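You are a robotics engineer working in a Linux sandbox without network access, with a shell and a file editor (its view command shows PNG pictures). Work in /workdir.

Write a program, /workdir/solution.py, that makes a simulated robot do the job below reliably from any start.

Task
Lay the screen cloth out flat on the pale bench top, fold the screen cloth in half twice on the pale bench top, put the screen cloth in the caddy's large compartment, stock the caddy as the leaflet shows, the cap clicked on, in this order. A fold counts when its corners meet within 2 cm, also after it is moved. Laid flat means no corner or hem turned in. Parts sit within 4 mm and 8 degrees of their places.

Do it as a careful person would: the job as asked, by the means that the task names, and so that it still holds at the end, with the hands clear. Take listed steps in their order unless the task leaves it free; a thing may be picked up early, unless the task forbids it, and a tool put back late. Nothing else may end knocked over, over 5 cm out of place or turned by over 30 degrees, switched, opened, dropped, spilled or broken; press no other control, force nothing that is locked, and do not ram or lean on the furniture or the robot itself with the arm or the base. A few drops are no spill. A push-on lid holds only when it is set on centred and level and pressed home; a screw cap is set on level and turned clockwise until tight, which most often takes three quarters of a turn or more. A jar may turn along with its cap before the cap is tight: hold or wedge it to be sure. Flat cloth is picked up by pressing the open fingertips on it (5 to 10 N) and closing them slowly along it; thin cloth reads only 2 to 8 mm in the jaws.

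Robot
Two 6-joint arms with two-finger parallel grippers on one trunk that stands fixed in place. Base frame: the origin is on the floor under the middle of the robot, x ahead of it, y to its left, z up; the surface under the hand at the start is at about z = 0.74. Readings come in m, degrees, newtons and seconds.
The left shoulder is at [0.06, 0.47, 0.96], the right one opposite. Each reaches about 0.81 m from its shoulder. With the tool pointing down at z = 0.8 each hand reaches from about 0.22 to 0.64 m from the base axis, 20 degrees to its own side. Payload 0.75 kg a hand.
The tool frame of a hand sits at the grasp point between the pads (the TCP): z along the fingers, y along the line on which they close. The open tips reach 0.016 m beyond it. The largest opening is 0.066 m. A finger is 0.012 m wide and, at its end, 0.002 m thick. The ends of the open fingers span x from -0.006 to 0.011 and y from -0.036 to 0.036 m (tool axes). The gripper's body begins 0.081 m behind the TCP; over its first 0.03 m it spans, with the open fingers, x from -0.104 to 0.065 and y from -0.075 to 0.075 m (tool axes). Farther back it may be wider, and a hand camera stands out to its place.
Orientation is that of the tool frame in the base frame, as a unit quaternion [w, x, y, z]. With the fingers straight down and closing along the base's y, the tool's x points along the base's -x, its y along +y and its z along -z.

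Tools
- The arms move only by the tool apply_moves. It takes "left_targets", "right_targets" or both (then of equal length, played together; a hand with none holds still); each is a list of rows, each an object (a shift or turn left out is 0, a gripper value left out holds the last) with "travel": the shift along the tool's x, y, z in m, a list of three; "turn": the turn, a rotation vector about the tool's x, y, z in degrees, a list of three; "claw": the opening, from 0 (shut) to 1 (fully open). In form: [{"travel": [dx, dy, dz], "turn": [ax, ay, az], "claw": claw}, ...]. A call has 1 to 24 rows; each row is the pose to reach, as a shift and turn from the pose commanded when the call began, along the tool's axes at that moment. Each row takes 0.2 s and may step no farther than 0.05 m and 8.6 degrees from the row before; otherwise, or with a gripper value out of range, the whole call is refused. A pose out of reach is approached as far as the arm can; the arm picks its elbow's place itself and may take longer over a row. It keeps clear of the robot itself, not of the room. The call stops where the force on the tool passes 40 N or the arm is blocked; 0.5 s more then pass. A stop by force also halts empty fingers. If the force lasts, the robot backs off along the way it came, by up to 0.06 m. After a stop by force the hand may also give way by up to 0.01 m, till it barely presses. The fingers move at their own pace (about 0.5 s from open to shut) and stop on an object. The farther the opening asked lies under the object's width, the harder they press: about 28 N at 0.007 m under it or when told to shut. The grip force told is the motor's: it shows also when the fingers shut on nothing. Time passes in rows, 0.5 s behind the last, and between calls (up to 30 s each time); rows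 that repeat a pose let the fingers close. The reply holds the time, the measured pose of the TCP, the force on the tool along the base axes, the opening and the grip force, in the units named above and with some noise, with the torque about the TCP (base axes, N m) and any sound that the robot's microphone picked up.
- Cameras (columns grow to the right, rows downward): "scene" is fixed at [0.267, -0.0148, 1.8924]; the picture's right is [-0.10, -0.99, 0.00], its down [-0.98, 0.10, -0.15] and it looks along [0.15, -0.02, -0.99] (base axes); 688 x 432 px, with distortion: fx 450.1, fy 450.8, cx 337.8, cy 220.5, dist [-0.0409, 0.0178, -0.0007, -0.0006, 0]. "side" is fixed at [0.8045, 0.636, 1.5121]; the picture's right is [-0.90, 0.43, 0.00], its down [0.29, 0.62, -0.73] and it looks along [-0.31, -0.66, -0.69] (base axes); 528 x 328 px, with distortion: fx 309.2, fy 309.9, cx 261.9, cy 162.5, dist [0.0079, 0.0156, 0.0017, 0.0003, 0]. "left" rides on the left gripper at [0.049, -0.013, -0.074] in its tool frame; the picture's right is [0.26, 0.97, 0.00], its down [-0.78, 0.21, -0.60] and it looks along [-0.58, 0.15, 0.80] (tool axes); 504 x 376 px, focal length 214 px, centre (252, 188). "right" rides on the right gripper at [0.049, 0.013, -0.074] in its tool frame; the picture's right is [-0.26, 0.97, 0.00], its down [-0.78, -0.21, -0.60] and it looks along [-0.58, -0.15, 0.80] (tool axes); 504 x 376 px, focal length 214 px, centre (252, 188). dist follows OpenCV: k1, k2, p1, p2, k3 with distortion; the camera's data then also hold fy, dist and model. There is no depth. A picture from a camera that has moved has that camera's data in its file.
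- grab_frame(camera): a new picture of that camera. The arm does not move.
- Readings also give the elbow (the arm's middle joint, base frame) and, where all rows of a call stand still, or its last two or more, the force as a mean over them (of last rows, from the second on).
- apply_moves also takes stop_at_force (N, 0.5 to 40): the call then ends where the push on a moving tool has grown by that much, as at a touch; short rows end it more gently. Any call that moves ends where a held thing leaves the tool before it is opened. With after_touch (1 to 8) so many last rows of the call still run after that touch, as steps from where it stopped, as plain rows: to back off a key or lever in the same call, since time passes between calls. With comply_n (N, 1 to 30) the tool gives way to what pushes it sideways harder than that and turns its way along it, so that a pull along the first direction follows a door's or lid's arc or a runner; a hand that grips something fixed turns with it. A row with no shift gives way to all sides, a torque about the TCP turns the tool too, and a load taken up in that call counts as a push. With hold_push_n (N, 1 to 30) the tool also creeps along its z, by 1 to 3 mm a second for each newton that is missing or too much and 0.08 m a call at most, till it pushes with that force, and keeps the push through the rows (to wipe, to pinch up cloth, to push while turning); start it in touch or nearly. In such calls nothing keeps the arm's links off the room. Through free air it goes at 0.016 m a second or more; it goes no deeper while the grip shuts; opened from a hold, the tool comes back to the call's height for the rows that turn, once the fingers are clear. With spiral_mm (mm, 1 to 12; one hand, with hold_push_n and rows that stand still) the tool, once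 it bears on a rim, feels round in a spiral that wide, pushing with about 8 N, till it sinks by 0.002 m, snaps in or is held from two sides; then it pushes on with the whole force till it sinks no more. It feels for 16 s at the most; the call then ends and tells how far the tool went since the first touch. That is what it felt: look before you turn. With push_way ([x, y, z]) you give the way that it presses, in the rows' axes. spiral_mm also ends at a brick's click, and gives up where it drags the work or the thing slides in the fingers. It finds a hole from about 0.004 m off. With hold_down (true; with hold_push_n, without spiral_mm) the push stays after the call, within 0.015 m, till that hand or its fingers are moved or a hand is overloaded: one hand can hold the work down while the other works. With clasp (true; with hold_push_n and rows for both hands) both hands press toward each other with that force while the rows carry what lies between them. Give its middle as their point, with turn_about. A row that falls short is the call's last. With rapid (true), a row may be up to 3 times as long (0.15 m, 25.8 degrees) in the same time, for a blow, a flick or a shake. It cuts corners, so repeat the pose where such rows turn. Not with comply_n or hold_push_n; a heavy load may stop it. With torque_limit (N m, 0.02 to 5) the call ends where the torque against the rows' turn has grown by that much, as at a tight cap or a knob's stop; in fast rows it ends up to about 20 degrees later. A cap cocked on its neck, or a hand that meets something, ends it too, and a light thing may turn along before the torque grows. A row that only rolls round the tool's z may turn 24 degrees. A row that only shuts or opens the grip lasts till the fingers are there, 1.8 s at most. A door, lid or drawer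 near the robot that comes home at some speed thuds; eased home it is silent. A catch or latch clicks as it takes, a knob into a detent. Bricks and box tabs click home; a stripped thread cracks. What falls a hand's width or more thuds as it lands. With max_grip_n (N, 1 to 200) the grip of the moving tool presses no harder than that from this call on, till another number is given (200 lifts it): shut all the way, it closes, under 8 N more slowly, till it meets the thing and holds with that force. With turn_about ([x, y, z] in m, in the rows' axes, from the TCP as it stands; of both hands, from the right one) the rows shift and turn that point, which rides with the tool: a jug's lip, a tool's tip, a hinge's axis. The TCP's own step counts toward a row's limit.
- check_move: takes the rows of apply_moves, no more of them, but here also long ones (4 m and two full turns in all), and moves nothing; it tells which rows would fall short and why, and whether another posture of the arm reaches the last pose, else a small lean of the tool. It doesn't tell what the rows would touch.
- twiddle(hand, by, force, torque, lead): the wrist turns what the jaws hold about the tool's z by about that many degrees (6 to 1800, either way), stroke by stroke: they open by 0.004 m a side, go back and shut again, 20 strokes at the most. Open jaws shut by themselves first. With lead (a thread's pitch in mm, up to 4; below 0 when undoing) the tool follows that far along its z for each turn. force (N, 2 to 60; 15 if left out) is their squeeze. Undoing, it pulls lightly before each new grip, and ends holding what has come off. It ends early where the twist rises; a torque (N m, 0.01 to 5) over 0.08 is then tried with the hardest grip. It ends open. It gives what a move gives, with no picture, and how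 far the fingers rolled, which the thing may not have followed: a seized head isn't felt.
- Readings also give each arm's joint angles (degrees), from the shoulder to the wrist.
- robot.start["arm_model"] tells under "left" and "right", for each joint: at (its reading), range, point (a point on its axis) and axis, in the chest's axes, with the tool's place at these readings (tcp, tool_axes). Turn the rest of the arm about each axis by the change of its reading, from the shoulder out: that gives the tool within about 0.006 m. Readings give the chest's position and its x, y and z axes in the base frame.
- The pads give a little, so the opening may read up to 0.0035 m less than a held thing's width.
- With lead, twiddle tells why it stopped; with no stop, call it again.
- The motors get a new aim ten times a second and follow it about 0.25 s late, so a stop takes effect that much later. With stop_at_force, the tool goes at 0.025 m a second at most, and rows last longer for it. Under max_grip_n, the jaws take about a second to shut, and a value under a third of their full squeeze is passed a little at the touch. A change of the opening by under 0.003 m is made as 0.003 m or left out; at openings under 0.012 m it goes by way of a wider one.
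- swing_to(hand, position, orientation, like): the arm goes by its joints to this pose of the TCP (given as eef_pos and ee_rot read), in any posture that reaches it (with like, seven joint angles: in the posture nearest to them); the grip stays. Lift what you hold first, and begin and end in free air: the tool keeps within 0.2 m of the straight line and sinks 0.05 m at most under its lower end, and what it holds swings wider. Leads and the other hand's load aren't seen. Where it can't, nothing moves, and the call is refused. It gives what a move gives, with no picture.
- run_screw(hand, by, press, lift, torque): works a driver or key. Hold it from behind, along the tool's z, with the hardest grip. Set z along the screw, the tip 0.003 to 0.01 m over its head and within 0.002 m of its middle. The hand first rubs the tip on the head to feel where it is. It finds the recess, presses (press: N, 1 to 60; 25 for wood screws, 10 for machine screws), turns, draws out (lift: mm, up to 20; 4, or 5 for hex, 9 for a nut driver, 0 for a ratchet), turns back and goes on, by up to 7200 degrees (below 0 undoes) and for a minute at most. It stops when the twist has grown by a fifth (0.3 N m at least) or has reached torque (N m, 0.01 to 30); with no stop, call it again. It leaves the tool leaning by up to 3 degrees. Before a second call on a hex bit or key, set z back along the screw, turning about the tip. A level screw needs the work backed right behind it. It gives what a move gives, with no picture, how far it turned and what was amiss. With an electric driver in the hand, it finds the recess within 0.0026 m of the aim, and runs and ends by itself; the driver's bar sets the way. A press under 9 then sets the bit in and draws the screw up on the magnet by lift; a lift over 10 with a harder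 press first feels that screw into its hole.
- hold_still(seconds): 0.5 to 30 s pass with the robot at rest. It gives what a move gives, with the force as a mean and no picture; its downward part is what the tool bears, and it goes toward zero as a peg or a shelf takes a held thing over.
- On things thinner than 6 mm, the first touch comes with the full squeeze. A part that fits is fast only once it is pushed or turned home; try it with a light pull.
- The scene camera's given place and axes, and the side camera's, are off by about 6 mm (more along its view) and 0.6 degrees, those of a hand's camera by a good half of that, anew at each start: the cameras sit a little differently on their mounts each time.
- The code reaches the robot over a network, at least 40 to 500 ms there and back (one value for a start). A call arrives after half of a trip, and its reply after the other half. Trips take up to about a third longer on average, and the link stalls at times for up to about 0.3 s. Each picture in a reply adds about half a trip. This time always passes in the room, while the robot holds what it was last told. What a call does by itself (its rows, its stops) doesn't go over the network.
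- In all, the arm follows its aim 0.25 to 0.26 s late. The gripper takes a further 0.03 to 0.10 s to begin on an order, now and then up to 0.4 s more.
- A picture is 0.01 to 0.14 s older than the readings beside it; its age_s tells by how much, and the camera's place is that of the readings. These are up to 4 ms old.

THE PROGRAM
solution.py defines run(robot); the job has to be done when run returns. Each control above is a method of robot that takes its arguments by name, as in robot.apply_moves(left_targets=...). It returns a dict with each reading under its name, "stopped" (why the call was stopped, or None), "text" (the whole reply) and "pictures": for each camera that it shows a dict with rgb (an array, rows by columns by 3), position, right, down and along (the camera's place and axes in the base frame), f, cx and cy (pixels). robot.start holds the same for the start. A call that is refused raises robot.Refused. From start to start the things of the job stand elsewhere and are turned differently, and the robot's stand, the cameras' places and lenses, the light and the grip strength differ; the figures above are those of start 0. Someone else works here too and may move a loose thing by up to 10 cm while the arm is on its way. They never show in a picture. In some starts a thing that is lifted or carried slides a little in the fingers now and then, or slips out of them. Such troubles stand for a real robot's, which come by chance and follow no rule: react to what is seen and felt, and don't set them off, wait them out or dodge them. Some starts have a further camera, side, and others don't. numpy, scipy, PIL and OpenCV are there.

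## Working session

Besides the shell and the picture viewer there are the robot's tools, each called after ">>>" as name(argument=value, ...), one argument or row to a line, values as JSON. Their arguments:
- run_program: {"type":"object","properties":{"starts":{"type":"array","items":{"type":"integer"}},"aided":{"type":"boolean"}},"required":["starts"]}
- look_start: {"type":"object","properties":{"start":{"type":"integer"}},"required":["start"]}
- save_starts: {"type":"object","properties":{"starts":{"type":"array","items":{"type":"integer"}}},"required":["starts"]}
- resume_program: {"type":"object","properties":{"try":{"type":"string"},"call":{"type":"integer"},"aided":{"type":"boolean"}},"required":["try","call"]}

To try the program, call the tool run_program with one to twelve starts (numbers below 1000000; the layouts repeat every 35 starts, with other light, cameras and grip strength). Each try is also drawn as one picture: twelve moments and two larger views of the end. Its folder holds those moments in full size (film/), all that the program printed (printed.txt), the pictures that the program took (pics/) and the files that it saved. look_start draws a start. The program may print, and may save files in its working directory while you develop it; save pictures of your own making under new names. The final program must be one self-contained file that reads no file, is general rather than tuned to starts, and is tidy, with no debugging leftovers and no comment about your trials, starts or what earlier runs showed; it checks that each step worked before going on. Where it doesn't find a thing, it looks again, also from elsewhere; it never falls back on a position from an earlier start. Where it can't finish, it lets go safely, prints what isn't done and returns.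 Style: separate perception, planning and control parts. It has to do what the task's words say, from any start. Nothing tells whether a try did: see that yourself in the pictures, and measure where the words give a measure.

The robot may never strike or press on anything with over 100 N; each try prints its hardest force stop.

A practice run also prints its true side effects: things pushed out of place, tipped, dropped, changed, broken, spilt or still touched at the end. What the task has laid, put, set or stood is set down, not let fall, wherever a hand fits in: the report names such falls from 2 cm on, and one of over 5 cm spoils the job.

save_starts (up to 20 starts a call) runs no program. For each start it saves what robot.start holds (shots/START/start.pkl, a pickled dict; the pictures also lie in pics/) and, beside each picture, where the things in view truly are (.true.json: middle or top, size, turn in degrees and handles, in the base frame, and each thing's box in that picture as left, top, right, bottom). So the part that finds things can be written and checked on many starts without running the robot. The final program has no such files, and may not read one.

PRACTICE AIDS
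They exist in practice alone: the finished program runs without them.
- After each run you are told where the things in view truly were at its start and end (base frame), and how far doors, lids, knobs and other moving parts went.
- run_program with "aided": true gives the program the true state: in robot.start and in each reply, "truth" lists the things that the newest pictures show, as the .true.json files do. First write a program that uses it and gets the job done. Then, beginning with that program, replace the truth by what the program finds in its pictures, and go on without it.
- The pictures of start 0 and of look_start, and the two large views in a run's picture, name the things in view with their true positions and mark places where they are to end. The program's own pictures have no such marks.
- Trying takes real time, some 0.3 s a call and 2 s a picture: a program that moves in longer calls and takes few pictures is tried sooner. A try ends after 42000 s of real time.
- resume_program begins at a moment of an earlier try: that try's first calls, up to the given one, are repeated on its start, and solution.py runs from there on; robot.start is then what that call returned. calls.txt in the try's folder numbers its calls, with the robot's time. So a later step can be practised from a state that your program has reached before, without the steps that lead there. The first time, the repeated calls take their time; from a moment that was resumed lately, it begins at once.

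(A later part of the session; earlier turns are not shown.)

```bash
cd /workdir/dev; cp ../solution.py /tmp/before.py; cat > e302.py <<'E'
from ed import sub
sub('src/23_things_view.py',
 ('max(near, far) / 1000) for _, near','max(near, far) / 1000)\n                    for _, near'),
 ('-27, 27) for tip in','-27, 27)\n              for tip in'),
 ('> 0.38), key=lambda fit: merit(fit) * edges_tell(view, fit) ** 4)','> 0.38),\n                  key=lambda fit: merit(fit) * edges_tell(view, fit) ** 4)'))
sub('src/24_bench.py',
 ('key=all_shine), [0.0005,','key=all_shine),\n                    [0.0005,'),
 ('else part][0]), BENCH_Z + LINING','else part][0]),\n                         BENCH_Z + LINING'))
sub('src/31_plan_hands.py',
 ('cost = cost + (np.maximum(tips[:, 0] - bench.corner[0] - 0.44, 0) / 0.01) ** 2 + (np.maximum(0.23 - tips[:, 0], 0) / 0.02) ** 2',
  'cost = (cost + (np.maximum(tips[:, 0] - bench.corner[0] - 0.44, 0) / 0.01) ** 2\n                        + (np.maximum(0.23 - tips[:, 0], 0) / 0.02) ** 2)'))
sub('src/32_plan_parts.py',
 ('lifted = raising_path(errors, hand, sighting, solids) if to_stand and not sighting.standing else [hand.shifted(UP * 0.044)]',
  'lifted = (raising_path(errors, hand, sighting, solids) if to_stand and not sighting.standing\n                      else [hand.shifted(UP * 0.044)])'))
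sub('src/33_plan_cloth.py',
 ('tilt + more, 0.0, ((tilt + more) / 30)','tilt + more, 0.0,\n                             ((tilt + more) / 30)'),
 ('(frame[::2], frame[1::2]) if (lack','(frame[::2], frame[1::2])\n                    if (lack'),
 ('    return plan_draw(errors, bench, [(0, ends, -direction(ways).T, unit(ends - ends[::-1]) * (lack / 2 + 0.008))] if lack > 0.008 else [])',
  '    return plan_draw(errors, bench, [(0, ends, -direction(ways).T, unit(ends - ends[::-1]) * (lack / 2 + 0.008))]\n                     if lack > 0.008 else [])'),
 ('[width] * 4, np.interp(','[width] * 4,\n                     np.interp('),
 ('cost = abs(slant(poses[1].point(CAMERA_PLACE[side]), corner, yaw) - 1.5) + abs(poses[1].axes[2, 1]) + abs(turn) / 50 + abs(twist) / 400',
  'cost = (abs(slant(poses[1].point(CAMERA_PLACE[side]), corner, yaw) - 1.5) + abs(poses[1].axes[2, 1])\n                    + abs(turn) / 50 + abs(twist) / 400)'),
 ('Spot(place, 0, 90, 0.045)) for place','Spot(place, 0, 90, 0.045))\n            for place'))
sub('src/34_plan_folds.py',
 ('(-0.135, 0.147), (-0.135, -0.147), (0.02, -0.147), (0.045, -0.12)]      # with room to draw it','(-0.135, 0.147),      # with room to draw it\n                 (-0.135, -0.147), (0.02, -0.147), (0.045, -0.12)]'))
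sub('src/51_cloth_skills.py',
 ('rig.arms[side].held_up for side in sides if not again','rig.arms[side].held_up\n                 for side in sides if not again'),
 ('(0.4, 0.8, 1, 1)] for side, lack','(0.4, 0.8, 1, 1)]\n                     for side, lack'),
 ('in grips.items()}, openings={side: grip.opening for','in grips.items()},\n               openings={side: grip.opening for'),
 ('.misses % 3]) for side, grip','.misses % 3])\n                    for side, grip'))
sub('src/63_cloth_jobs.py',
 ('corner, strokes, max(curl.rise, lack) < 0.014','corner, strokes,\n                                                           max(curl.rise, lack) < 0.014'))
E
python3 e302.py; python3 build.py final; python3 -c "
import ast
print(ast.dump(ast.parse(open('/tmp/before.py').read()))==ast.dump(ast.parse(open('/workdir/solution.py').read())))"; python3 und.py; grep -n "log(\|#D\|TRUTH\|pickle\|open(" ../solution.py | grep -v "np.log" | head; grep -n -i "start [0-9]\|trial\|earlier run" ../solution.py | head; rm -rf ../src_ctx30; cp -r ../src ../src_ctx30; cp ../solution.py ../dev/final_v1.py
```

```text
True
unused ['run']
UNDEFINED register {'BANDS'}
unread attrs set()
lines 3556 longest 137 over120 97 over135 1
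356:    """log(red / green), log(green / blue) and log(green) of each pixel."""
```

>>> run_program(
  starts=[1000,1001,1002,1003,1004,1005,1006,1007,1008,1009],
)

```text
start 1000: the program ran to its end; ended at 13201 s after 5286 calls; force stops 0; side effects: none; picture: runs/116_start1000/film.png
truly, at the start (base frame, m): screen cloth middle [0.515, 0.148, 0.762], its own corners [[0.613, 0.182, 0.747], [0.561, 0.202, 0.741], [0.436, 0.192, 0.741], [0.546, 0.012, 0.748]], 24% lying open; pale bench top top [0.645, -0.14, 0.74], turned 90.0 degrees; caddy's large compartment top [0.464, -0.435, 0.744], turned -90.0 degrees; screen cleaner middle [0.472, -0.044, 0.799], turned 45.0 degrees; dusting brush middle [0.312, 0.182, 0.8], turned -87.0 degrees; swab tube middle [0.42, 0.362, 0.785], turned -159.0 degrees; air bulb middle [0.309, 0.033, 0.801], turned 146.0 degrees; pump cap middle [0.322, 0.261, 0.759], turned -81.0 degrees; supplies tray middle [0.312, 0.177, 0.749], turned -87.0 degrees
truly, at the end (base frame, m): screen cloth middle [0.458, -0.428, 0.749], its own corners [[0.522, -0.355, 0.745], [0.514, -0.361, 0.763], [0.519, -0.35, 0.753], [0.518, -0.352, 0.745]], 26% lying open; pale bench top top [0.645, -0.14, 0.74], turned 90.0 degrees; caddy's large compartment top [0.464, -0.435, 0.744], turned -90.0 degrees; screen cleaner middle [0.603, -0.359, 0.803], turned 5.0 degrees; dusting brush middle [0.603, -0.407, 0.8], turned -91.0 degrees; swab tube middle [0.603, -0.45, 0.789], turned 153.0 degrees; air bulb middle [0.603, -0.507, 0.805], turned -151.0 degrees; pump cap middle [0.603, -0.359, 0.852], turned -21.0 degrees; supplies tray middle [0.312, 0.179, 0.749], turned -87.0 degrees
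Beginning anew: could not make its corners meet.
Beginning anew: could not make its corners meet.
Beginning anew: could not make its corners meet.
Beginning anew: could not make its corners meet.
Beginning anew: could not fold it in half again.
Beginning anew: could not fold it in half.
Beginning anew: could not fold it in half again.
Beginning anew: could not fold it in half again.
Beginning anew: could not fold it in half again.
Beginning anew: could not fold it in half again.
The job is done.

start 1001: the program ran to its end; ended at 2263 s after 1087 calls; force stops 0; side effects: none; picture: runs/116_start1001/film.png
truly, at the start (base frame, m): screen cloth middle [0.585, 0.149, 0.774], its own corners [[0.683, 0.144, 0.745], [0.622, 0.161, 0.741], [0.483, 0.164, 0.741], [0.573, 0.072, 0.764]], 19% lying open; pale bench top top [0.695, -0.09, 0.74], turned 90.0 degrees; caddy's large compartment top [0.514, -0.385, 0.744], turned -90.0 degrees; screen cleaner middle [0.466, 0.236, 0.799], turned 12.0 degrees; dusting brush middle [0.369, 0.205, 0.8], turned -94.0 degrees; swab tube middle [0.408, 0.392, 0.785], turned -117.0 degrees; air bulb middle [0.559, 0.123, 0.801], turned -115.0 degrees; pump cap middle [0.535, -0.017, 0.755], turned -63.0 degrees; supplies tray middle [0.369, 0.2, 0.749], turned -94.0 degrees
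truly, at the end (base frame, m): screen cloth middle [0.516, -0.378, 0.748], its own corners [[0.584, -0.306, 0.746], [0.585, -0.31, 0.745], [0.589, -0.315, 0.751], [0.586, -0.308, 0.748]], 27% lying open; pale bench top top [0.695, -0.09, 0.74], turned 90.0 degrees; caddy's large compartment top [0.514, -0.385, 0.744], turned -90.0 degrees; screen cleaner middle [0.653, -0.309, 0.803], turned -32.0 degrees; dusting brush middle [0.653, -0.357, 0.8], turned -121.0 degrees; swab tube middle [0.653, -0.4, 0.789], turned -148.0 degrees; air bulb middle [0.652, -0.456, 0.805], turned 60.0 degrees; pump cap middle [0.653, -0.309, 0.852], turned 94.0 degrees; supplies tray middle [0.369, 0.2, 0.749], turned -94.0 degrees
Trying again: the air bulb is not where it was.
Beginning anew: could not fold it in half again.
The job is done.

start 1002: the program ran to its end; ended at 1876 s after 840 calls; force stops 0; side effects: none; picture: runs/116_start1002/film.png
truly, at the start (base frame, m): screen cloth middle [0.508, 0.104, 0.765], its own corners [[0.615, 0.108, 0.749], [0.547, 0.141, 0.741], [0.426, 0.148, 0.745], [0.516, -0.021, 0.778]], 24% lying open; pale bench top top [0.595, -0.19, 0.74], turned 90.0 degrees; caddy's large compartment top [0.414, -0.485, 0.744], turned -90.0 degrees; screen cleaner middle [0.45, 0.039, 0.799], turned -1.0 degrees; dusting brush middle [0.272, 0.123, 0.8], turned -93.0 degrees; swab tube middle [0.412, 0.28, 0.785], turned 40.0 degrees; air bulb middle [0.341, -0.064, 0.801], turned 13.0 degrees; pump cap middle [0.357, 0.244, 0.755], turned 87.0 degrees; supplies tray middle [0.272, 0.118, 0.749], turned -93.0 degrees; caddy leaflet middle [0.743, -0.192, 0.873], turned -86.0 degrees
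truly, at the end (base frame, m): screen cloth middle [0.416, -0.478, 0.748], its own corners [[0.488, -0.412, 0.745], [0.484, -0.407, 0.745], [0.485, -0.405, 0.751], [0.483, -0.41, 0.755]], 27% lying open; pale bench top top [0.595, -0.19, 0.74], turned 90.0 degrees; caddy's large compartment top [0.414, -0.485, 0.744], turned -90.0 degrees; screen cleaner middle [0.553, -0.409, 0.803], turned -77.0 degrees; dusting brush middle [0.553, -0.456, 0.8], turned -122.0 degrees; swab tube middle [0.554, -0.5, 0.789], turned -125.0 degrees; air bulb middle [0.553, -0.557, 0.805], turned -2.0 degrees; pump cap middle [0.553, -0.409, 0.852], turned -15.0 degrees; supplies tray middle [0.272, 0.118, 0.749], turned -93.0 degrees
Trying again: the screen cleaner is not where it was.
The job is done.

start 1003: the program ran to its end; ended at 1797 s after 893 calls; force stops 0; side effects: none; picture: runs/116_start1003/film.png
truly, at the start (base frame, m): screen cloth middle [0.434, 0.211, 0.759], its own corners [[0.535, 0.227, 0.753], [0.468, 0.253, 0.741], [0.368, 0.291, 0.743], [0.44, 0.08, 0.742]], 26% lying open; pale bench top top [0.595, -0.09, 0.74], turned 90.0 degrees; caddy's large compartment top [0.414, -0.385, 0.744], turned -90.0 degrees; screen cleaner middle [0.37, 0.041, 0.799], turned 70.0 degrees; dusting brush middle [0.265, 0.25, 0.8], turned -88.0 degrees; swab tube middle [0.369, 0.384, 0.785], turned 10.0 degrees; air bulb middle [0.421, 0.297, 0.801], turned -167.0 degrees; pump cap middle [0.316, 0.369, 0.755], turned 144.0 degrees; supplies tray middle [0.266, 0.245, 0.749], turned -88.0 degrees; cleaning caddy middle [0.45, -0.385, 0.758], turned -90.0 degrees; caddy leaflet middle [0.779, -0.082, 0.873], turned -96.0 degrees
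truly, at the end (base frame, m): screen cloth middle [0.421, -0.374, 0.748], its own corners [[0.491, -0.301, 0.747], [0.486, -0.302, 0.746], [0.49, -0.306, 0.745], [0.487, -0.305, 0.749]], 26% lying open; pale bench top top [0.595, -0.09, 0.74], turned 90.0 degrees; caddy's large compartment top [0.414, -0.385, 0.744], turned -90.0 degrees; screen cleaner middle [0.554, -0.309, 0.803], turned 24.0 degrees; dusting brush middle [0.553, -0.357, 0.8], turned -103.0 degrees; swab tube middle [0.553, -0.4, 0.789], turned 11.0 degrees; air bulb middle [0.553, -0.456, 0.805], turned -137.0 degrees; pump cap middle [0.554, -0.309, 0.852], turned 2.0 degrees; supplies tray middle [0.266, 0.245, 0.749], turned -88.0 degrees
truly, parts that move: door lever turns from 0 (shut) to 40 (open) degrees: -0 at the start, -0 to -0 on the way, -0 at the end
Trying again: the pump cap is not in the fingers.
The job is done.

start 1004: the program ran to its end; ended at 13178 s after 5575 calls; force stops 0; side effects: none; picture: runs/116_start1004/film.png
truly, at the start (base frame, m): screen cloth middle [0.471, 0.124, 0.76], its own corners [[0.578, 0.102, 0.745], [0.537, 0.136, 0.742], [0.422, 0.21, 0.741], [0.431, -0.008, 0.741]], 29% lying open; pale bench top top [0.645, -0.19, 0.74], turned 90.0 degrees; caddy's large compartment top [0.464, -0.485, 0.744], turned -90.0 degrees; screen cleaner middle [0.43, 0.305, 0.799], turned 41.0 degrees; dusting brush middle [0.336, 0.113, 0.8], turned -92.0 degrees; swab tube middle [0.365, 0.273, 0.785], turned -72.0 degrees; air bulb middle [0.314, 0.028, 0.805], turned 87.0 degrees; pump cap middle [0.497, 0.04, 0.755], turned 147.0 degrees; supplies tray middle [0.336, 0.108, 0.749], turned -92.0 degrees
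truly, at the end (base frame, m): screen cloth middle [0.466, -0.481, 0.749], its own corners [[0.534, -0.418, 0.752], [0.533, -0.411, 0.745], [0.535, -0.409, 0.749], [0.541, -0.421, 0.749]], 26% lying open; pale bench top top [0.645, -0.19, 0.74], turned 90.0 degrees; caddy's large compartment top [0.463, -0.489, 0.744], turned -89.0 degrees; screen cleaner middle [0.6, -0.411, 0.803], turned -64.0 degrees; dusting brush middle [0.601, -0.459, 0.8], turned -107.0 degrees; swab tube middle [0.603, -0.502, 0.789], turned 123.0 degrees; air bulb middle [0.603, -0.559, 0.805], turned 14.0 degrees; pump cap middle [0.6, -0.411, 0.852], turned 90.0 degrees; supplies tray middle [0.335, 0.108, 0.749], turned -92.0 degrees
Beginning anew: could not make its corners meet.
Beginning anew: could not fold it in half.
Beginning anew: could not fold it in half again.
Beginning anew: could not fold it in half again.
Beginning anew: could not fold it in half.
Beginning anew: could not fold it in half.
The job is done.

start 1005: the program ran to its end; ended at 1538 s after 718 calls; force stops 0; side effects: none; picture: runs/116_start1005/film.png
truly, at the start (base frame, m): screen cloth middle [0.532, 0.21, 0.762], its own corners [[0.637, 0.179, 0.75], [0.595, 0.22, 0.741], [0.477, 0.302, 0.741], [0.563, 0.14, 0.741]], 25% lying open; pale bench top top [0.645, -0.09, 0.74], turned 90.0 degrees; caddy's large compartment top [0.464, -0.385, 0.744], turned -90.0 degrees; screen cleaner middle [0.472, 0.315, 0.8], turned 57.0 degrees; dusting brush middle [0.329, 0.242, 0.8], turned -92.0 degrees; swab tube middle [0.492, 0.125, 0.785], turned -173.0 degrees; air bulb middle [0.394, 0.019, 0.801], turned 157.0 degrees; pump cap middle [0.422, 0.381, 0.755], turned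 161.0 degrees; supplies tray middle [0.329, 0.237, 0.749], turned -92.0 degrees; cleaning caddy middle [0.5, -0.385, 0.758], turned -90.0 degrees
truly, at the end (base frame, m): screen cloth middle [0.466, -0.378, 0.749], its own corners [[0.53, -0.305, 0.746], [0.532, -0.302, 0.747], [0.539, -0.311, 0.752], [0.532, -0.308, 0.745]], 26% lying open; pale bench top top [0.645, -0.09, 0.74], turned 90.0 degrees; caddy's large compartment top [0.464, -0.385, 0.744], turned -90.0 degrees; screen cleaner middle [0.603, -0.309, 0.803], turned -17.0 degrees; dusting brush middle [0.603, -0.358, 0.8], turned -119.0 degrees; swab tube middle [0.603, -0.4, 0.789], turned 112.0 degrees; air bulb middle [0.603, -0.457, 0.805], turned -174.0 degrees; pump cap middle [0.603, -0.309, 0.852], turned 27.0 degrees; supplies tray middle [0.329, 0.237, 0.749], turned -92.0 degrees
The job is done.

start 1006: the program ran to its end; ended at 12636 s after 5133 calls; force stops 0; side effects: none; picture: runs/116_start1006/film.png
truly, at the start (base frame, m): screen cloth middle [0.519, 0.275, 0.761], its own corners [[0.625, 0.253, 0.75], [0.586, 0.287, 0.741], [0.459, 0.374, 0.742], [0.514, 0.194, 0.741]], 23% lying open; pale bench top top [0.645, -0.04, 0.74], turned 90.0 degrees; caddy's large compartment top [0.464, -0.335, 0.744], turned -90.0 degrees; screen cleaner middle [0.27, 0.394, 0.799], turned -34.0 degrees; dusting brush middle [0.33, 0.285, 0.8], turned -90.0 degrees; swab tube middle [0.273, 0.091, 0.785], turned 179.0 degrees; air bulb middle [0.436, 0.095, 0.801], turned -47.0 degrees; pump cap middle [0.271, 0.294, 0.755], turned -131.0 degrees; supplies tray middle [0.33, 0.28, 0.749], turned -90.0 degrees
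truly, at the end (base frame, m): screen cloth middle [0.47, -0.33, 0.749], its own corners [[0.539, -0.257, 0.749], [0.534, -0.258, 0.749], [0.539, -0.261, 0.745], [0.536, -0.259, 0.752]], 26% lying open; pale bench top top [0.645, -0.04, 0.74], turned 90.0 degrees; caddy's large compartment top [0.464, -0.335, 0.744], turned -90.0 degrees; screen cleaner middle [0.604, -0.259, 0.803], turned -123.0 degrees; dusting brush middle [0.603, -0.306, 0.8], turned -138.0 degrees; swab tube middle [0.603, -0.35, 0.789], turned 164.0 degrees; air bulb middle [0.604, -0.407, 0.805], turned -77.0 degrees; pump cap middle [0.604, -0.259, 0.852], turned 145.0 degrees; supplies tray middle [0.322, 0.281, 0.749], turned -91.0 degrees
Beginning anew: could not make its corners meet.
Beginning anew: could not fold it in half again.
Beginning anew: could not put it in the caddy.
Beginning anew: could not make its corners meet.
Beginning anew: could not fold it in half again.
Beginning anew: could not make its corners meet.
Beginning anew: could not make its corners meet.
Beginning anew: could not make its corners meet.
Beginning anew: could not make its corners meet.
Beginning anew: could not fold it in half again.
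Beginning anew: could not make its corners meet.
Beginning anew: could not fold it in half again.
The job is done.

start 1007: the program ran to its end; ended at 1962 s after 843 calls; force stops 0; side effects: none; picture: runs/116_start1007/film.png
truly, at the start (base frame, m): screen cloth middle [0.459, 0.219, 0.758], its own corners [[0.565, 0.179, 0.744], [0.526, 0.215, 0.741], [0.438, 0.328, 0.741], [0.43, 0.159, 0.752]], 28% lying open; pale bench top top [0.645, -0.14, 0.74], turned 90.0 degrees; caddy's large compartment top [0.464, -0.435, 0.744], turned -90.0 degrees; screen cleaner middle [0.461, 0.073, 0.799], turned 40.0 degrees; dusting brush middle [0.306, 0.167, 0.8], turned -89.0 degrees; swab tube middle [0.478, 0.357, 0.753], turned -48.0 degrees; air bulb middle [0.3, 0.013, 0.801], turned 105.0 degrees; pump cap middle [0.393, 0.311, 0.755], turned 146.0 degrees; supplies tray middle [0.306, 0.162, 0.749], turned -89.0 degrees
truly, at the end (base frame, m): screen cloth middle [0.466, -0.435, 0.748], its own corners [[0.534, -0.361, 0.752], [0.532, -0.367, 0.757], [0.533, -0.364, 0.745], [0.525, -0.359, 0.75]], 27% lying open; pale bench top top [0.645, -0.14, 0.74], turned 90.0 degrees; caddy's large compartment top [0.464, -0.435, 0.744], turned -90.0 degrees; screen cleaner middle [0.603, -0.36, 0.803], turned -6.0 degrees; dusting brush middle [0.603, -0.406, 0.8], turned -91.0 degrees; swab tube middle [0.603, -0.45, 0.789], turned -13.0 degrees; air bulb middle [0.604, -0.507, 0.805], turned 135.0 degrees; pump cap middle [0.603, -0.36, 0.852], turned -151.0 degrees; supplies tray middle [0.306, 0.162, 0.749], turned -89.0 degrees
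The job is done.

start 1008: the program ran to its end; ended at 3167 s after 1466 calls; force stops 0; side effects: none; picture: runs/116_start1008/film.png
truly, at the start (base frame, m): screen cloth middle [0.45, 0.219, 0.759], its own corners [[0.567, 0.187, 0.748], [0.516, 0.22, 0.741], [0.453, 0.331, 0.741], [0.411, 0.175, 0.745]], 26% lying open; pale bench top top [0.645, -0.09, 0.74], turned 90.0 degrees; caddy's large compartment top [0.464, -0.385, 0.744], turned -90.0 degrees; screen cleaner middle [0.512, 0.281, 0.799], turned 106.0 degrees; dusting brush middle [0.33, 0.235, 0.8], turned -90.0 degrees; swab tube middle [0.306, 0.135, 0.789], turned 32.0 degrees; air bulb middle [0.311, 0.313, 0.805], turned 121.0 degrees; pump cap middle [0.47, 0.352, 0.755], turned -177.0 degrees; supplies tray middle [0.33, 0.23, 0.749], turned -90.0 degrees
truly, at the end (base frame, m): screen cloth middle [0.469, -0.382, 0.748], its own corners [[0.534, -0.309, 0.75], [0.538, -0.312, 0.75], [0.542, -0.317, 0.755], [0.534, -0.311, 0.748]], 25% lying open; pale bench top top [0.645, -0.09, 0.74], turned 90.0 degrees; caddy's large compartment top [0.464, -0.385, 0.744], turned -90.0 degrees; screen cleaner middle [0.604, -0.309, 0.803], turned -47.0 degrees; dusting brush middle [0.604, -0.357, 0.8], turned -151.0 degrees; swab tube middle [0.603, -0.4, 0.789], turned 53.0 degrees; air bulb middle [0.603, -0.456, 0.805], turned 88.0 degrees; pump cap middle [0.604, -0.309, 0.852], turned 94.0 degrees; supplies tray middle [0.33, 0.231, 0.749], turned -90.0 degrees
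Beginning anew: could not fold it in half again.
The job is done.

start 1009: the program ran to its end; ended at 2367 s after 1067 calls; force stops 0; side effects: none; picture: runs/116_start1009/film.png
truly, at the start (base frame, m): screen cloth middle [0.476, 0.112, 0.76], its own corners [[0.583, 0.112, 0.741], [0.528, 0.139, 0.741], [0.412, 0.188, 0.741], [0.465, 0.014, 0.741]], 22% lying open; pale bench top top [0.645, -0.19, 0.74], turned 90.0 degrees; caddy's large compartment top [0.464, -0.485, 0.744], turned -90.0 degrees; screen cleaner middle [0.418, 0.122, 0.799], turned 11.0 degrees; dusting brush middle [0.357, 0.152, 0.8], turned -85.0 degrees; swab tube middle [0.409, 0.202, 0.785], turned -92.0 degrees; air bulb middle [0.355, -0.18, 0.801], turned -130.0 degrees; pump cap middle [0.269, 0.19, 0.755], turned -136.0 degrees; supplies tray middle [0.357, 0.147, 0.749], turned -85.0 degrees
truly, at the end (base frame, m): screen cloth middle [0.466, -0.477, 0.748], its own corners [[0.535, -0.406, 0.753], [0.534, -0.409, 0.754], [0.537, -0.41, 0.745], [0.531, -0.407, 0.75]], 27% lying open; pale bench top top [0.645, -0.19, 0.74], turned 90.0 degrees; caddy's large compartment top [0.464, -0.485, 0.744], turned -90.0 degrees; screen cleaner middle [0.604, -0.409, 0.803], turned -126.0 degrees; dusting brush middle [0.603, -0.457, 0.8], turned -88.0 degrees; swab tube middle [0.603, -0.5, 0.789], turned 68.0 degrees; air bulb middle [0.604, -0.558, 0.805], turned -119.0 degrees; pump cap middle [0.604, -0.409, 0.852], turned -135.0 degrees; supplies tray middle [0.357, 0.147, 0.749], turned -85.0 degrees
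truly, parts that move: door lever turns from 0 (shut) to 40 (open) degrees: -0 at the start, -0 to -0 on the way, -0 at the end
The job is done.
```

```bash
cd /workdir/dev; cat > m116.py <<'E'
import numpy as np
from scipy.spatial.distance import pdist
D={
1000:([[0.522,-0.355,0.745],[0.514,-0.361,0.763],[0.519,-0.35,0.753],[0.518,-0.352,0.745]],(0.464,-0.435,0),[(0.603,-0.359,.803),(0.603,-0.407,.8),(0.603,-0.45,.789),(0.603,-0.507,.805),(0.603,-0.359,.852)]),
1001:([[0.584,-0.306,0.746],[0.585,-0.31,0.745],[0.589,-0.315,0.751],[0.586,-0.308,0.748]],(0.514,-0.385,0),[(0.653,-0.309,.803),(0.653,-0.357,.8),(0.653,-0.4,.789),(0.652,-0.456,.805),(0.653,-0.309,.852)]),
1002:([[0.488,-0.412,0.745],[0.484,-0.407,0.745],[0.485,-0.405,0.751],[0.483,-0.41,0.755]],(0.414,-0.485,0),[(0.553,-0.409,.803),(0.553,-0.456,.8),(0.554,-0.5,.789),(0.553,-0.557,.805),(0.553,-0.409,.852)]),
1003:([[0.491,-0.301,0.747],[0.486,-0.302,0.746],[0.49,-0.306,0.745],[0.487,-0.305,0.749]],(0.414,-0.385,0),[(0.554,-0.309,.803),(0.553,-0.357,.8),(0.553,-0.4,.789),(0.553,-0.456,.805),(0.554,-0.309,.852)]),
1004:([[0.534,-0.418,0.752],[0.533,-0.411,0.745],[0.535,-0.409,0.749],[0.541,-0.421,0.749]],(0.463,-0.489,1),[(0.6,-0.411,.803),(0.601,-0.459,.8),(0.603,-0.502,.789),(0.603,-0.559,.805),(0.6,-0.411,.852)]),
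1005:([[0.53,-0.305,0.746],[0.532,-0.302,0.747],[0.539,-0.311,0.752],[0.532,-0.308,0.745]],(0.464,-0.385,0),[(0.603,-0.309,.803),(0.603,-0.358,.8),(0.603,-0.4,.789),(0.603,-0.457,.805),(0.603,-0.309,.852)]),
1006:([[0.539,-0.257,0.749],[0.534,-0.258,0.749],[0.539,-0.261,0.745],[0.536,-0.259,0.752]],(0.464,-0.335,0),[(0.604,-0.259,.803),(0.603,-0.306,.8),(0.603,-0.35,.789),(0.604,-0.407,.805),(0.604,-0.259,.852)]),
1007:([[0.534,-0.361,0.752],[0.532,-0.367,0.757],[0.533,-0.364,0.745],[0.525,-0.359,0.75]],(0.464,-0.435,0),[(0.603,-0.36,.803),(0.603,-0.406,.8),(0.603,-0.45,.789),(0.604,-0.507,.805),(0.603,-0.36,.852)]),
1008:([[0.534,-0.309,0.75],[0.538,-0.312,0.75],[0.542,-0.317,0.755],[0.534,-0.311,0.748]],(0.464,-0.385,0),[(0.604,-0.309,.803),(0.604,-0.357,.8),(0.603,-0.4,.789),(0.603,-0.456,.805),(0.604,-0.309,.852)]),
1009:([[0.535,-0.406,0.753],[0.534,-0.409,0.754],[0.537,-0.41,0.745],[0.531,-0.407,0.75]],(0.464,-0.485,0),[(0.604,-0.409,.803),(0.603,-0.457,.8),(0.603,-0.5,.789),(0.604,-0.558,.805),(0.604,-0.409,.852)])}
O=np.array([(.139,.0762),(.139,.0282),(.139,-.0148),(.139,-.072),(.139,.0762)])
for s,(C,c,P) in D.items():
    C=np.array(C)*1000; a=np.radians(c[2]); R=np.array([[np.cos(a),-np.sin(a)],[np.sin(a),np.cos(a)]])
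    print(s,'corner gap 3D %.1f, from above %.1f mm; parts off by at most %.1f mm'%(pdist(C).max(),pdist(C[:,:2]).max(),1000*np.linalg.norm(np.array(P)[:,:2]-c[:2]-O@R.T,axis=1).max()))
E
python3 m116.py; ls ../runs/116_start1005 ../runs/116_start1005/film; ls ../runs/116_start1005/pics | wc -l;  ls ../runs/116_start1005/pics | head -8; ls ../runs/116_start1000/pics | wc -l; ls ../runs/116_start1000/pics | tail -3; sed -n 200,206p ../runs/116_start1005/calls.txt | cut -c1-250; cmp ../solution.py final_v1.py && echo same
```

```text
1000 corner gap 3D 20.6, from above 12.1 mm; parts off by at most 0.2 mm
1001 corner gap 3D 11.4, from above 10.3 mm; parts off by at most 1.4 mm
1002 corner gap 3D 11.4, from above 7.6 mm; parts off by at most 1.0 mm
1003 corner gap 3D 6.0, from above 5.7 mm; parts off by at most 1.0 mm
1004 corner gap 3D 13.4, from above 13.4 mm; parts off by at most 1.0 mm
1005 corner gap 3D 12.4, from above 11.4 mm; parts off by at most 1.2 mm
1006 corner gap 3D 7.9, from above 5.8 mm; parts off by at most 1.0 mm
1007 corner gap 3D 12.7, from above 10.6 mm; parts off by at most 1.2 mm
1008 corner gap 3D 12.4, from above 11.3 mm; parts off by at most 1.0 mm
1009 corner gap 3D 9.5, from above 6.7 mm; parts off by at most 1.4 mm
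../runs/116_start1005:
calls.txt
film
film.png
pics
printed.txt
solution.py

../runs/116_start1005/film:
00_0s.png
01_234s.png
02_538s.png
03_688s.png
04_841s.png
05_924s.png
06_1053s.png
07_1181s.png
08_1253s.png
09_1365s.png
10_1470s.png
11_1538s.png
342
000_left.json
000_left.png
000_right.json
000_right.png
000_scene.json
000_scene.png
000_side.json
000_side.png
1784
991_right.png
996_left.json
996_left.png
200 461.1 s apply_moves
201 461.4 s grab_frame
202 461.8 s grab_frame
203 468.0 s apply_moves
204 471.5 s apply_moves
205 473.6 s apply_moves
206 475.1 s apply_moves
same
```

View /workdir/runs/116_start1000/film.png

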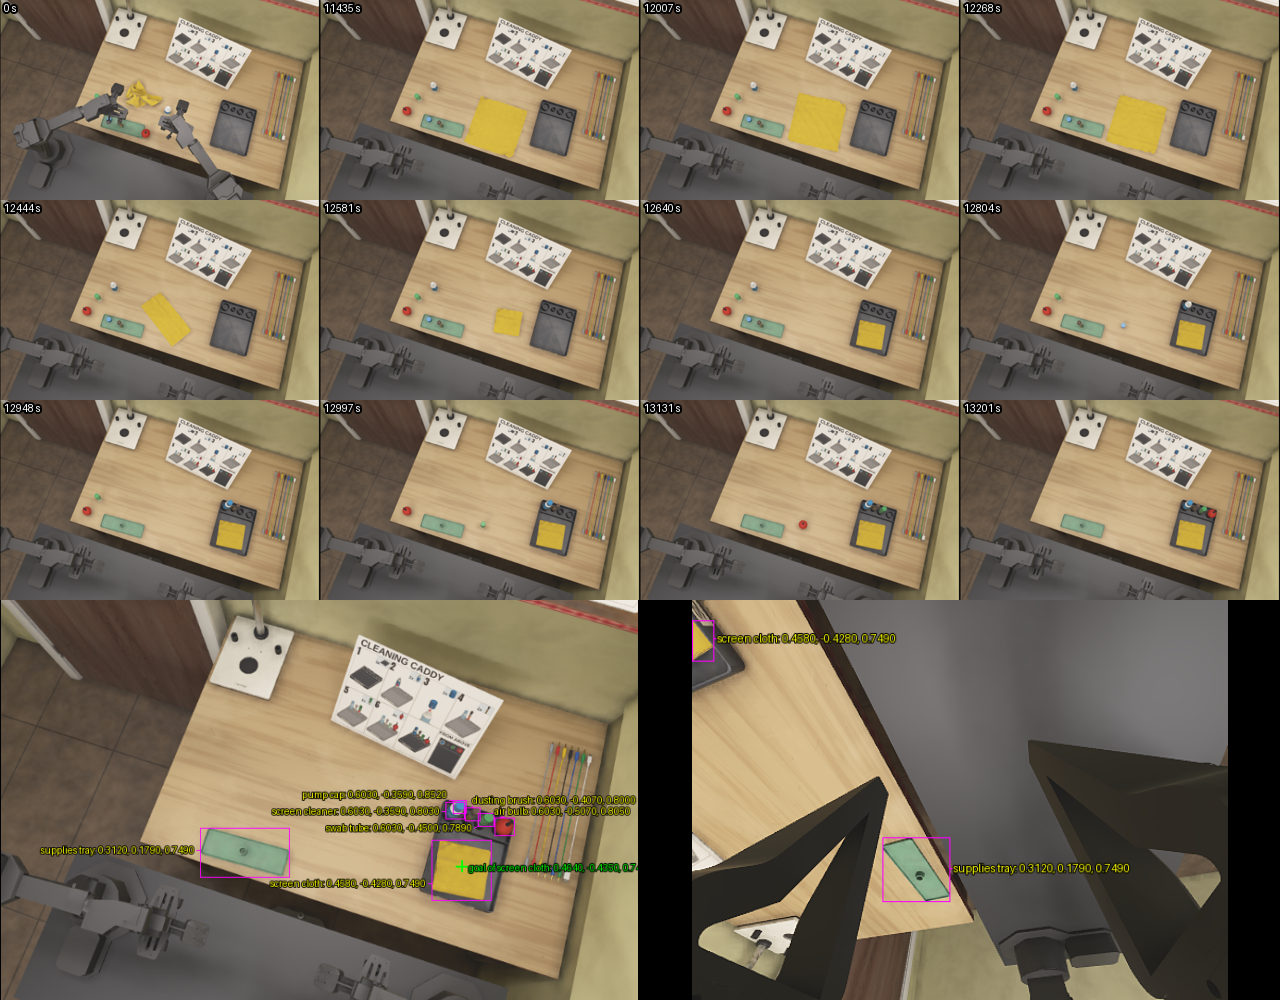

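```bash
cd /workdir/dev; cat > m117.py <<'E'
import sys,glob,re,json,importlib.util,numpy as np,cv2
from PIL import Image
spec=importlib.util.spec_from_file_location('S','/workdir/dev/final_v1.py'); S=importlib.util.module_from_spec(spec); sys.modules['S']=S; spec.loader.exec_module(S)
def load(f):
    j=json.load(open(f[:-4]+'.json')); j['rgb']=np.array(Image.open(f).convert('RGB')).astype(np.float32); return j
num=lambda f:int(re.search(r'/(\d+)_\w+\.png',f)[1])
def crop(V,o,half=0.185,cell=0.001):
    ang=S.wrap(cv2.minAreaRect(o.points.astype(np.float32)*1000)[2],90)
    g=np.dstack(np.mgrid[half:-half:-cell,half:-half:-cell])@S.rot_z(ang)[:2,:2].T+o.middle
    return np.clip(cv2.remap(V.rgb,V.project(S.at_height(g,0.742)).astype(np.float32),None,cv2.INTER_CUBIC),0,255).astype(np.uint8)
out={'flat':[],'half':[]}; where={}
for s in range(1000,1010):
    d='/workdir/runs/116_start%d/pics/'%s; F=sorted(glob.glob(d+'*_scene.png'),key=num); J=load(F[0])
    view=lambda f:S.View({**J,'rgb':np.array(Image.open(f).convert('RGB')).astype(np.float32)})
    half=None
    for f in F[::-1]:
        V=view(f); o=S.see_cloth(V,lambda p:np.ones(np.shape(p)[:-1])*(np.asarray(p)[...,0]<0.75))
        if o is None: continue
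        if 0.42<o.share<0.6: half=(f,V,o)
        if o.share>0.85: break
    where[s]=(num(f),num(half[0]))
    for k,(ff,VV,oo) in (('flat',(f,V,o)),('half',half)):
        c=oo.full_corners(); print(s,k,num(ff),'share %.3f'%oo.share,'sides',np.round(1000*S.length(c-np.roll(c,1,0))),'corner short by',np.round(-1000*oo.depth(c)))
        im=np.ascontiguousarray(crop(VV,oo)); cv2.putText(im,'%d #%d'%(s,num(ff)),(4,14),0,.5,(0,0,255),1); out[k].append(im)
for k,v in out.items(): Image.fromarray(np.vstack([np.hstack(v[:5]),np.hstack(v[5:])])).save('/workdir/view/m116_%s.png'%k)
json.dump(where,open('where116.json','w'))
E
time python3 m117.py
```

```text
1000 flat 4911 share 0.975 sides [292. 291. 295. 286.] corner short by [10.  5.  6.  2.]
1000 half 4925 share 0.487 sides [144. 291. 147. 295.] corner short by [3. 6. 3. 4.]
1001 flat 678 share 0.953 sides [289. 287. 288. 280.] corner short by [2. 5. 2. 7.]
1001 half 692 share 0.482 sides [143. 287. 144. 292.] corner short by [3. 3. 2. 3.]
1002 flat 516 share 1.012 sides [295. 293. 298. 295.] corner short by [2. 1. 7. 3.]
1002 half 530 share 0.506 sides [146. 296. 149. 299.] corner short by [2. 3. 3. 3.]
1003 flat 548 share 0.989 sides [289. 290. 290. 294.] corner short by [4. 3. 0. 4.]
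1003 half 562 share 0.497 sides [146. 293. 145. 297.] corner short by [5. 2. 4. 5.]
1004 flat 5260 share 0.982 sides [291. 290. 295. 278.] corner short by [ 3.  6. -1.  3.]
1004 half 5275 share 0.504 sides [143. 299. 145. 300.] corner short by [2. 4. 3. 7.]
1005 flat 317 share 0.981 sides [285. 290. 291. 293.] corner short by [4. 2. 3. 1.]
1005 half 332 share 0.501 sides [146. 293. 148. 295.] corner short by [4. 1. 3. 1.]
1006 flat 4785 share 0.994 sides [288. 291. 302. 298.] corner short by [3. 5. 6. 3.]
1006 half 4799 share 0.503 sides [146. 293. 153. 296.] corner short by [6. 5. 8. 2.]
1007 flat 516 share 0.947 sides [279. 278. 288. 279.] corner short by [ 1. -1.  4.  2.]
1007 half 532 share 0.484 sides [143. 293. 140. 292.] corner short by [3. 5. 2. 2.]
1008 flat 1056 share 0.966 sides [291. 293. 282. 290.] corner short by [5. 6. 5. 3.]
1008 half 1070 share 0.494 sides [145. 291. 143. 294.] corner short by [3. 3. 3. 3.]
1009 flat 776 share 0.989 sides [293. 290. 294. 287.] corner short by [4. 4. 3. 5.]
1009 half 791 share 0.496 sides [147. 295. 145. 297.] corner short by [3. 5. 5. 4.]
real	0m49.639s
user	0m46.916s
sys	0m4.736s
```

View /workdir/view/m116_flat.png

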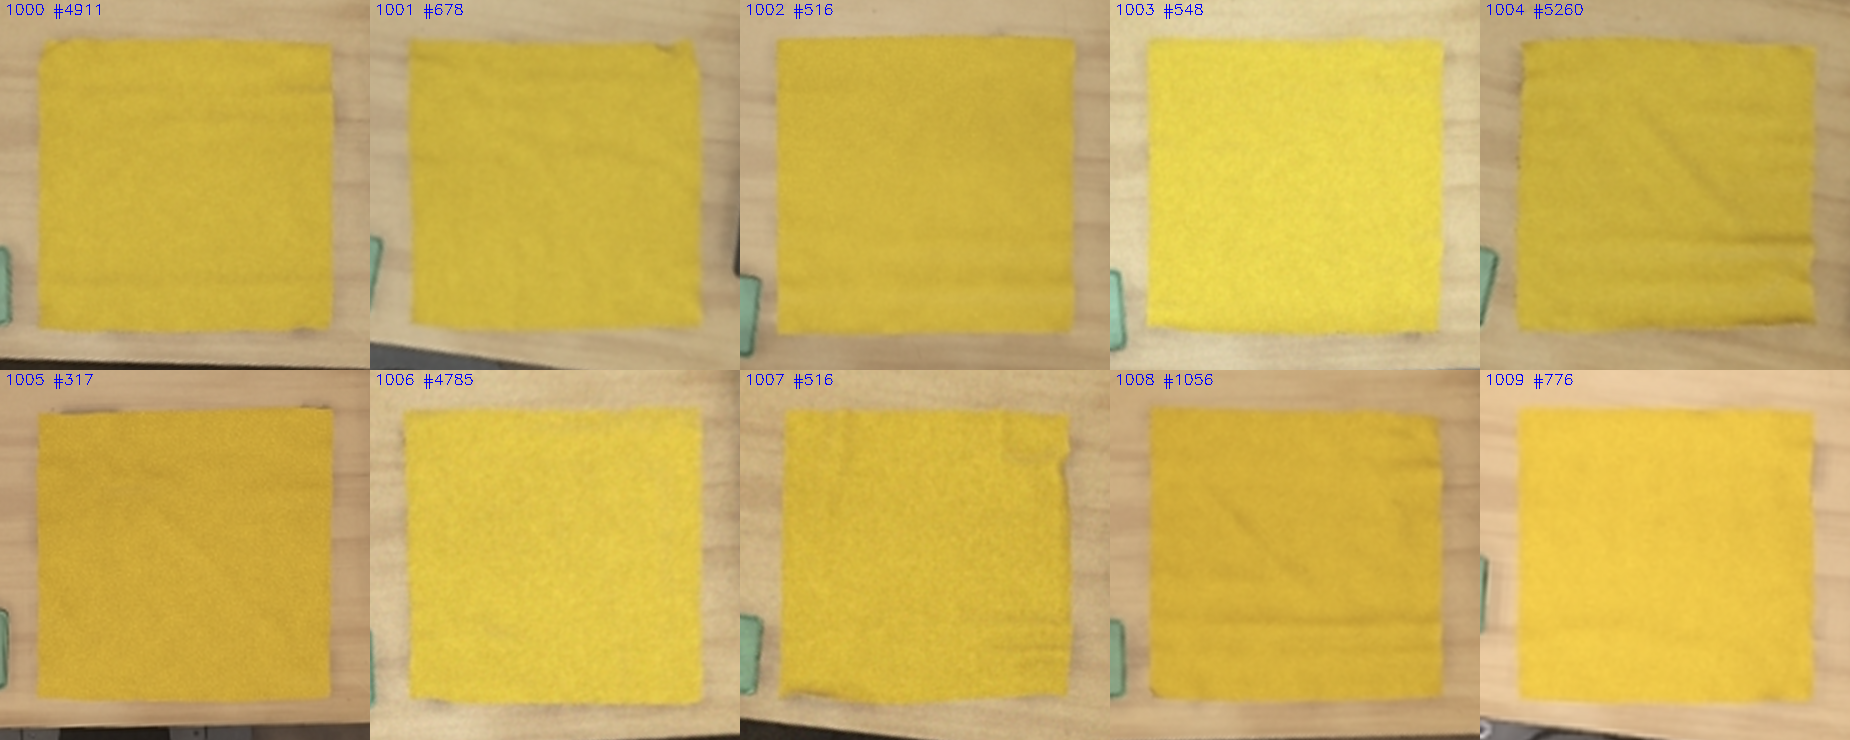

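View /workdir/view/m116_half.png

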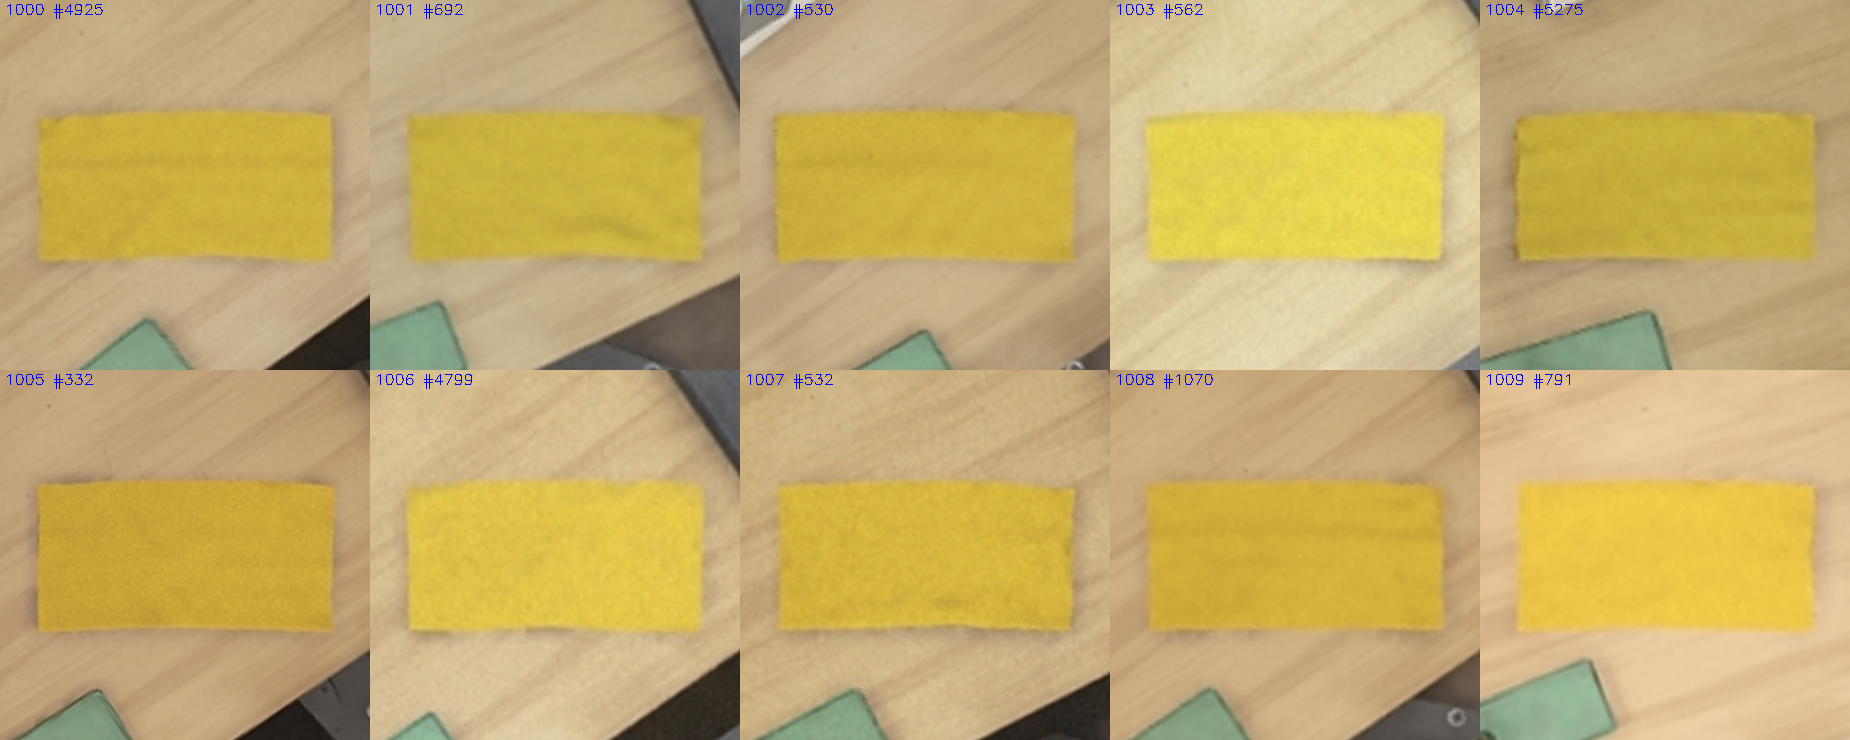

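```bash
cd /workdir/dev; python3 - <<'E'
import glob,re,numpy as np,cv2
from PIL import Image
num=lambda f:int(re.search(r'/(\d+)_\w+\.png',f)[1])
rows=[]
for s,n in ((1001,678),(1007,516),(1004,5260)):
    F=sorted([f for f in glob.glob('/workdir/runs/116_start%d/pics/*.png'%s) if ('left' in f or 'right' in f) and num(f)<=n+8],key=num)[-4:]
    ims=[]
    for f in F:
        im=np.array(Image.open(f).convert('RGB').resize((470,350))); cv2.putText(im,'%d %s'%(s,f.split('/')[-1]),(4,14),0,.5,(0,0,255),1); ims.append(im)
    rows.append(np.hstack(ims))
Image.fromarray(np.vstack(rows)).save('/workdir/view/m116_peeks.png')
F=sorted([f for f in glob.glob('/workdir/runs/116_start1003/pics/*.png') if num(f)>560],key=num)
print([f.split('/')[-1][:-4] for f in F])
E
grep -v "apply_moves$\|grab_frame$" ../runs/116_start1003/calls.txt | head -30
```

```text
['562_scene', '563_scene', '584_scene', '585_scene', '595_scene', '596_scene', '599_right', '602_scene', '603_scene', '612_scene', '613_scene', '616_right', '619_scene', '620_scene', '621_scene', '622_scene', '624_left', '630_left', '633_left', '635_left', '645_left', '647_scene', '648_scene', '650_right', '656_right', '658_right', '660_right', '681_right', '683_scene', '684_scene', '688_left', '693_left', '696_left', '698_left', '712_left', '714_scene', '715_scene', '717_right', '726_scene', '727_scene', '729_right', '736_right', '740_right', '743_right', '753_right', '764_scene', '765_scene', '767_left', '774_left', '776_left', '778_left', '787_left', '789_scene', '790_scene', '792_right', '799_right', '801_right', '803_right', '819_right', '821_scene', '822_scene', '824_left', '828_left', '830_left', '832_left', '843_left', '845_scene', '846_scene', '848_right', '855_right', '857_right', '859_right', '870_right', '872_scene',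 '873_scene', '875_left', '879_left', '882_left', '884_left', '894_left', '896_scene', '897_scene', '899_right', '904_right', '907_right', '909_right', '920_right', '922_right', '924_right', '926_right', '928_right', '930_scene', '931_scene']
1 0.8 s swing_to
2 1.8 s swing_to
185 385.4 s swing_to
187 388.2 s swing_to
317 698.0 s swing_to
424 945.0 s swing_to
502 1112.5 s swing_to
647 1406.8 s swing_to
804 1652.3 s swing_to
```

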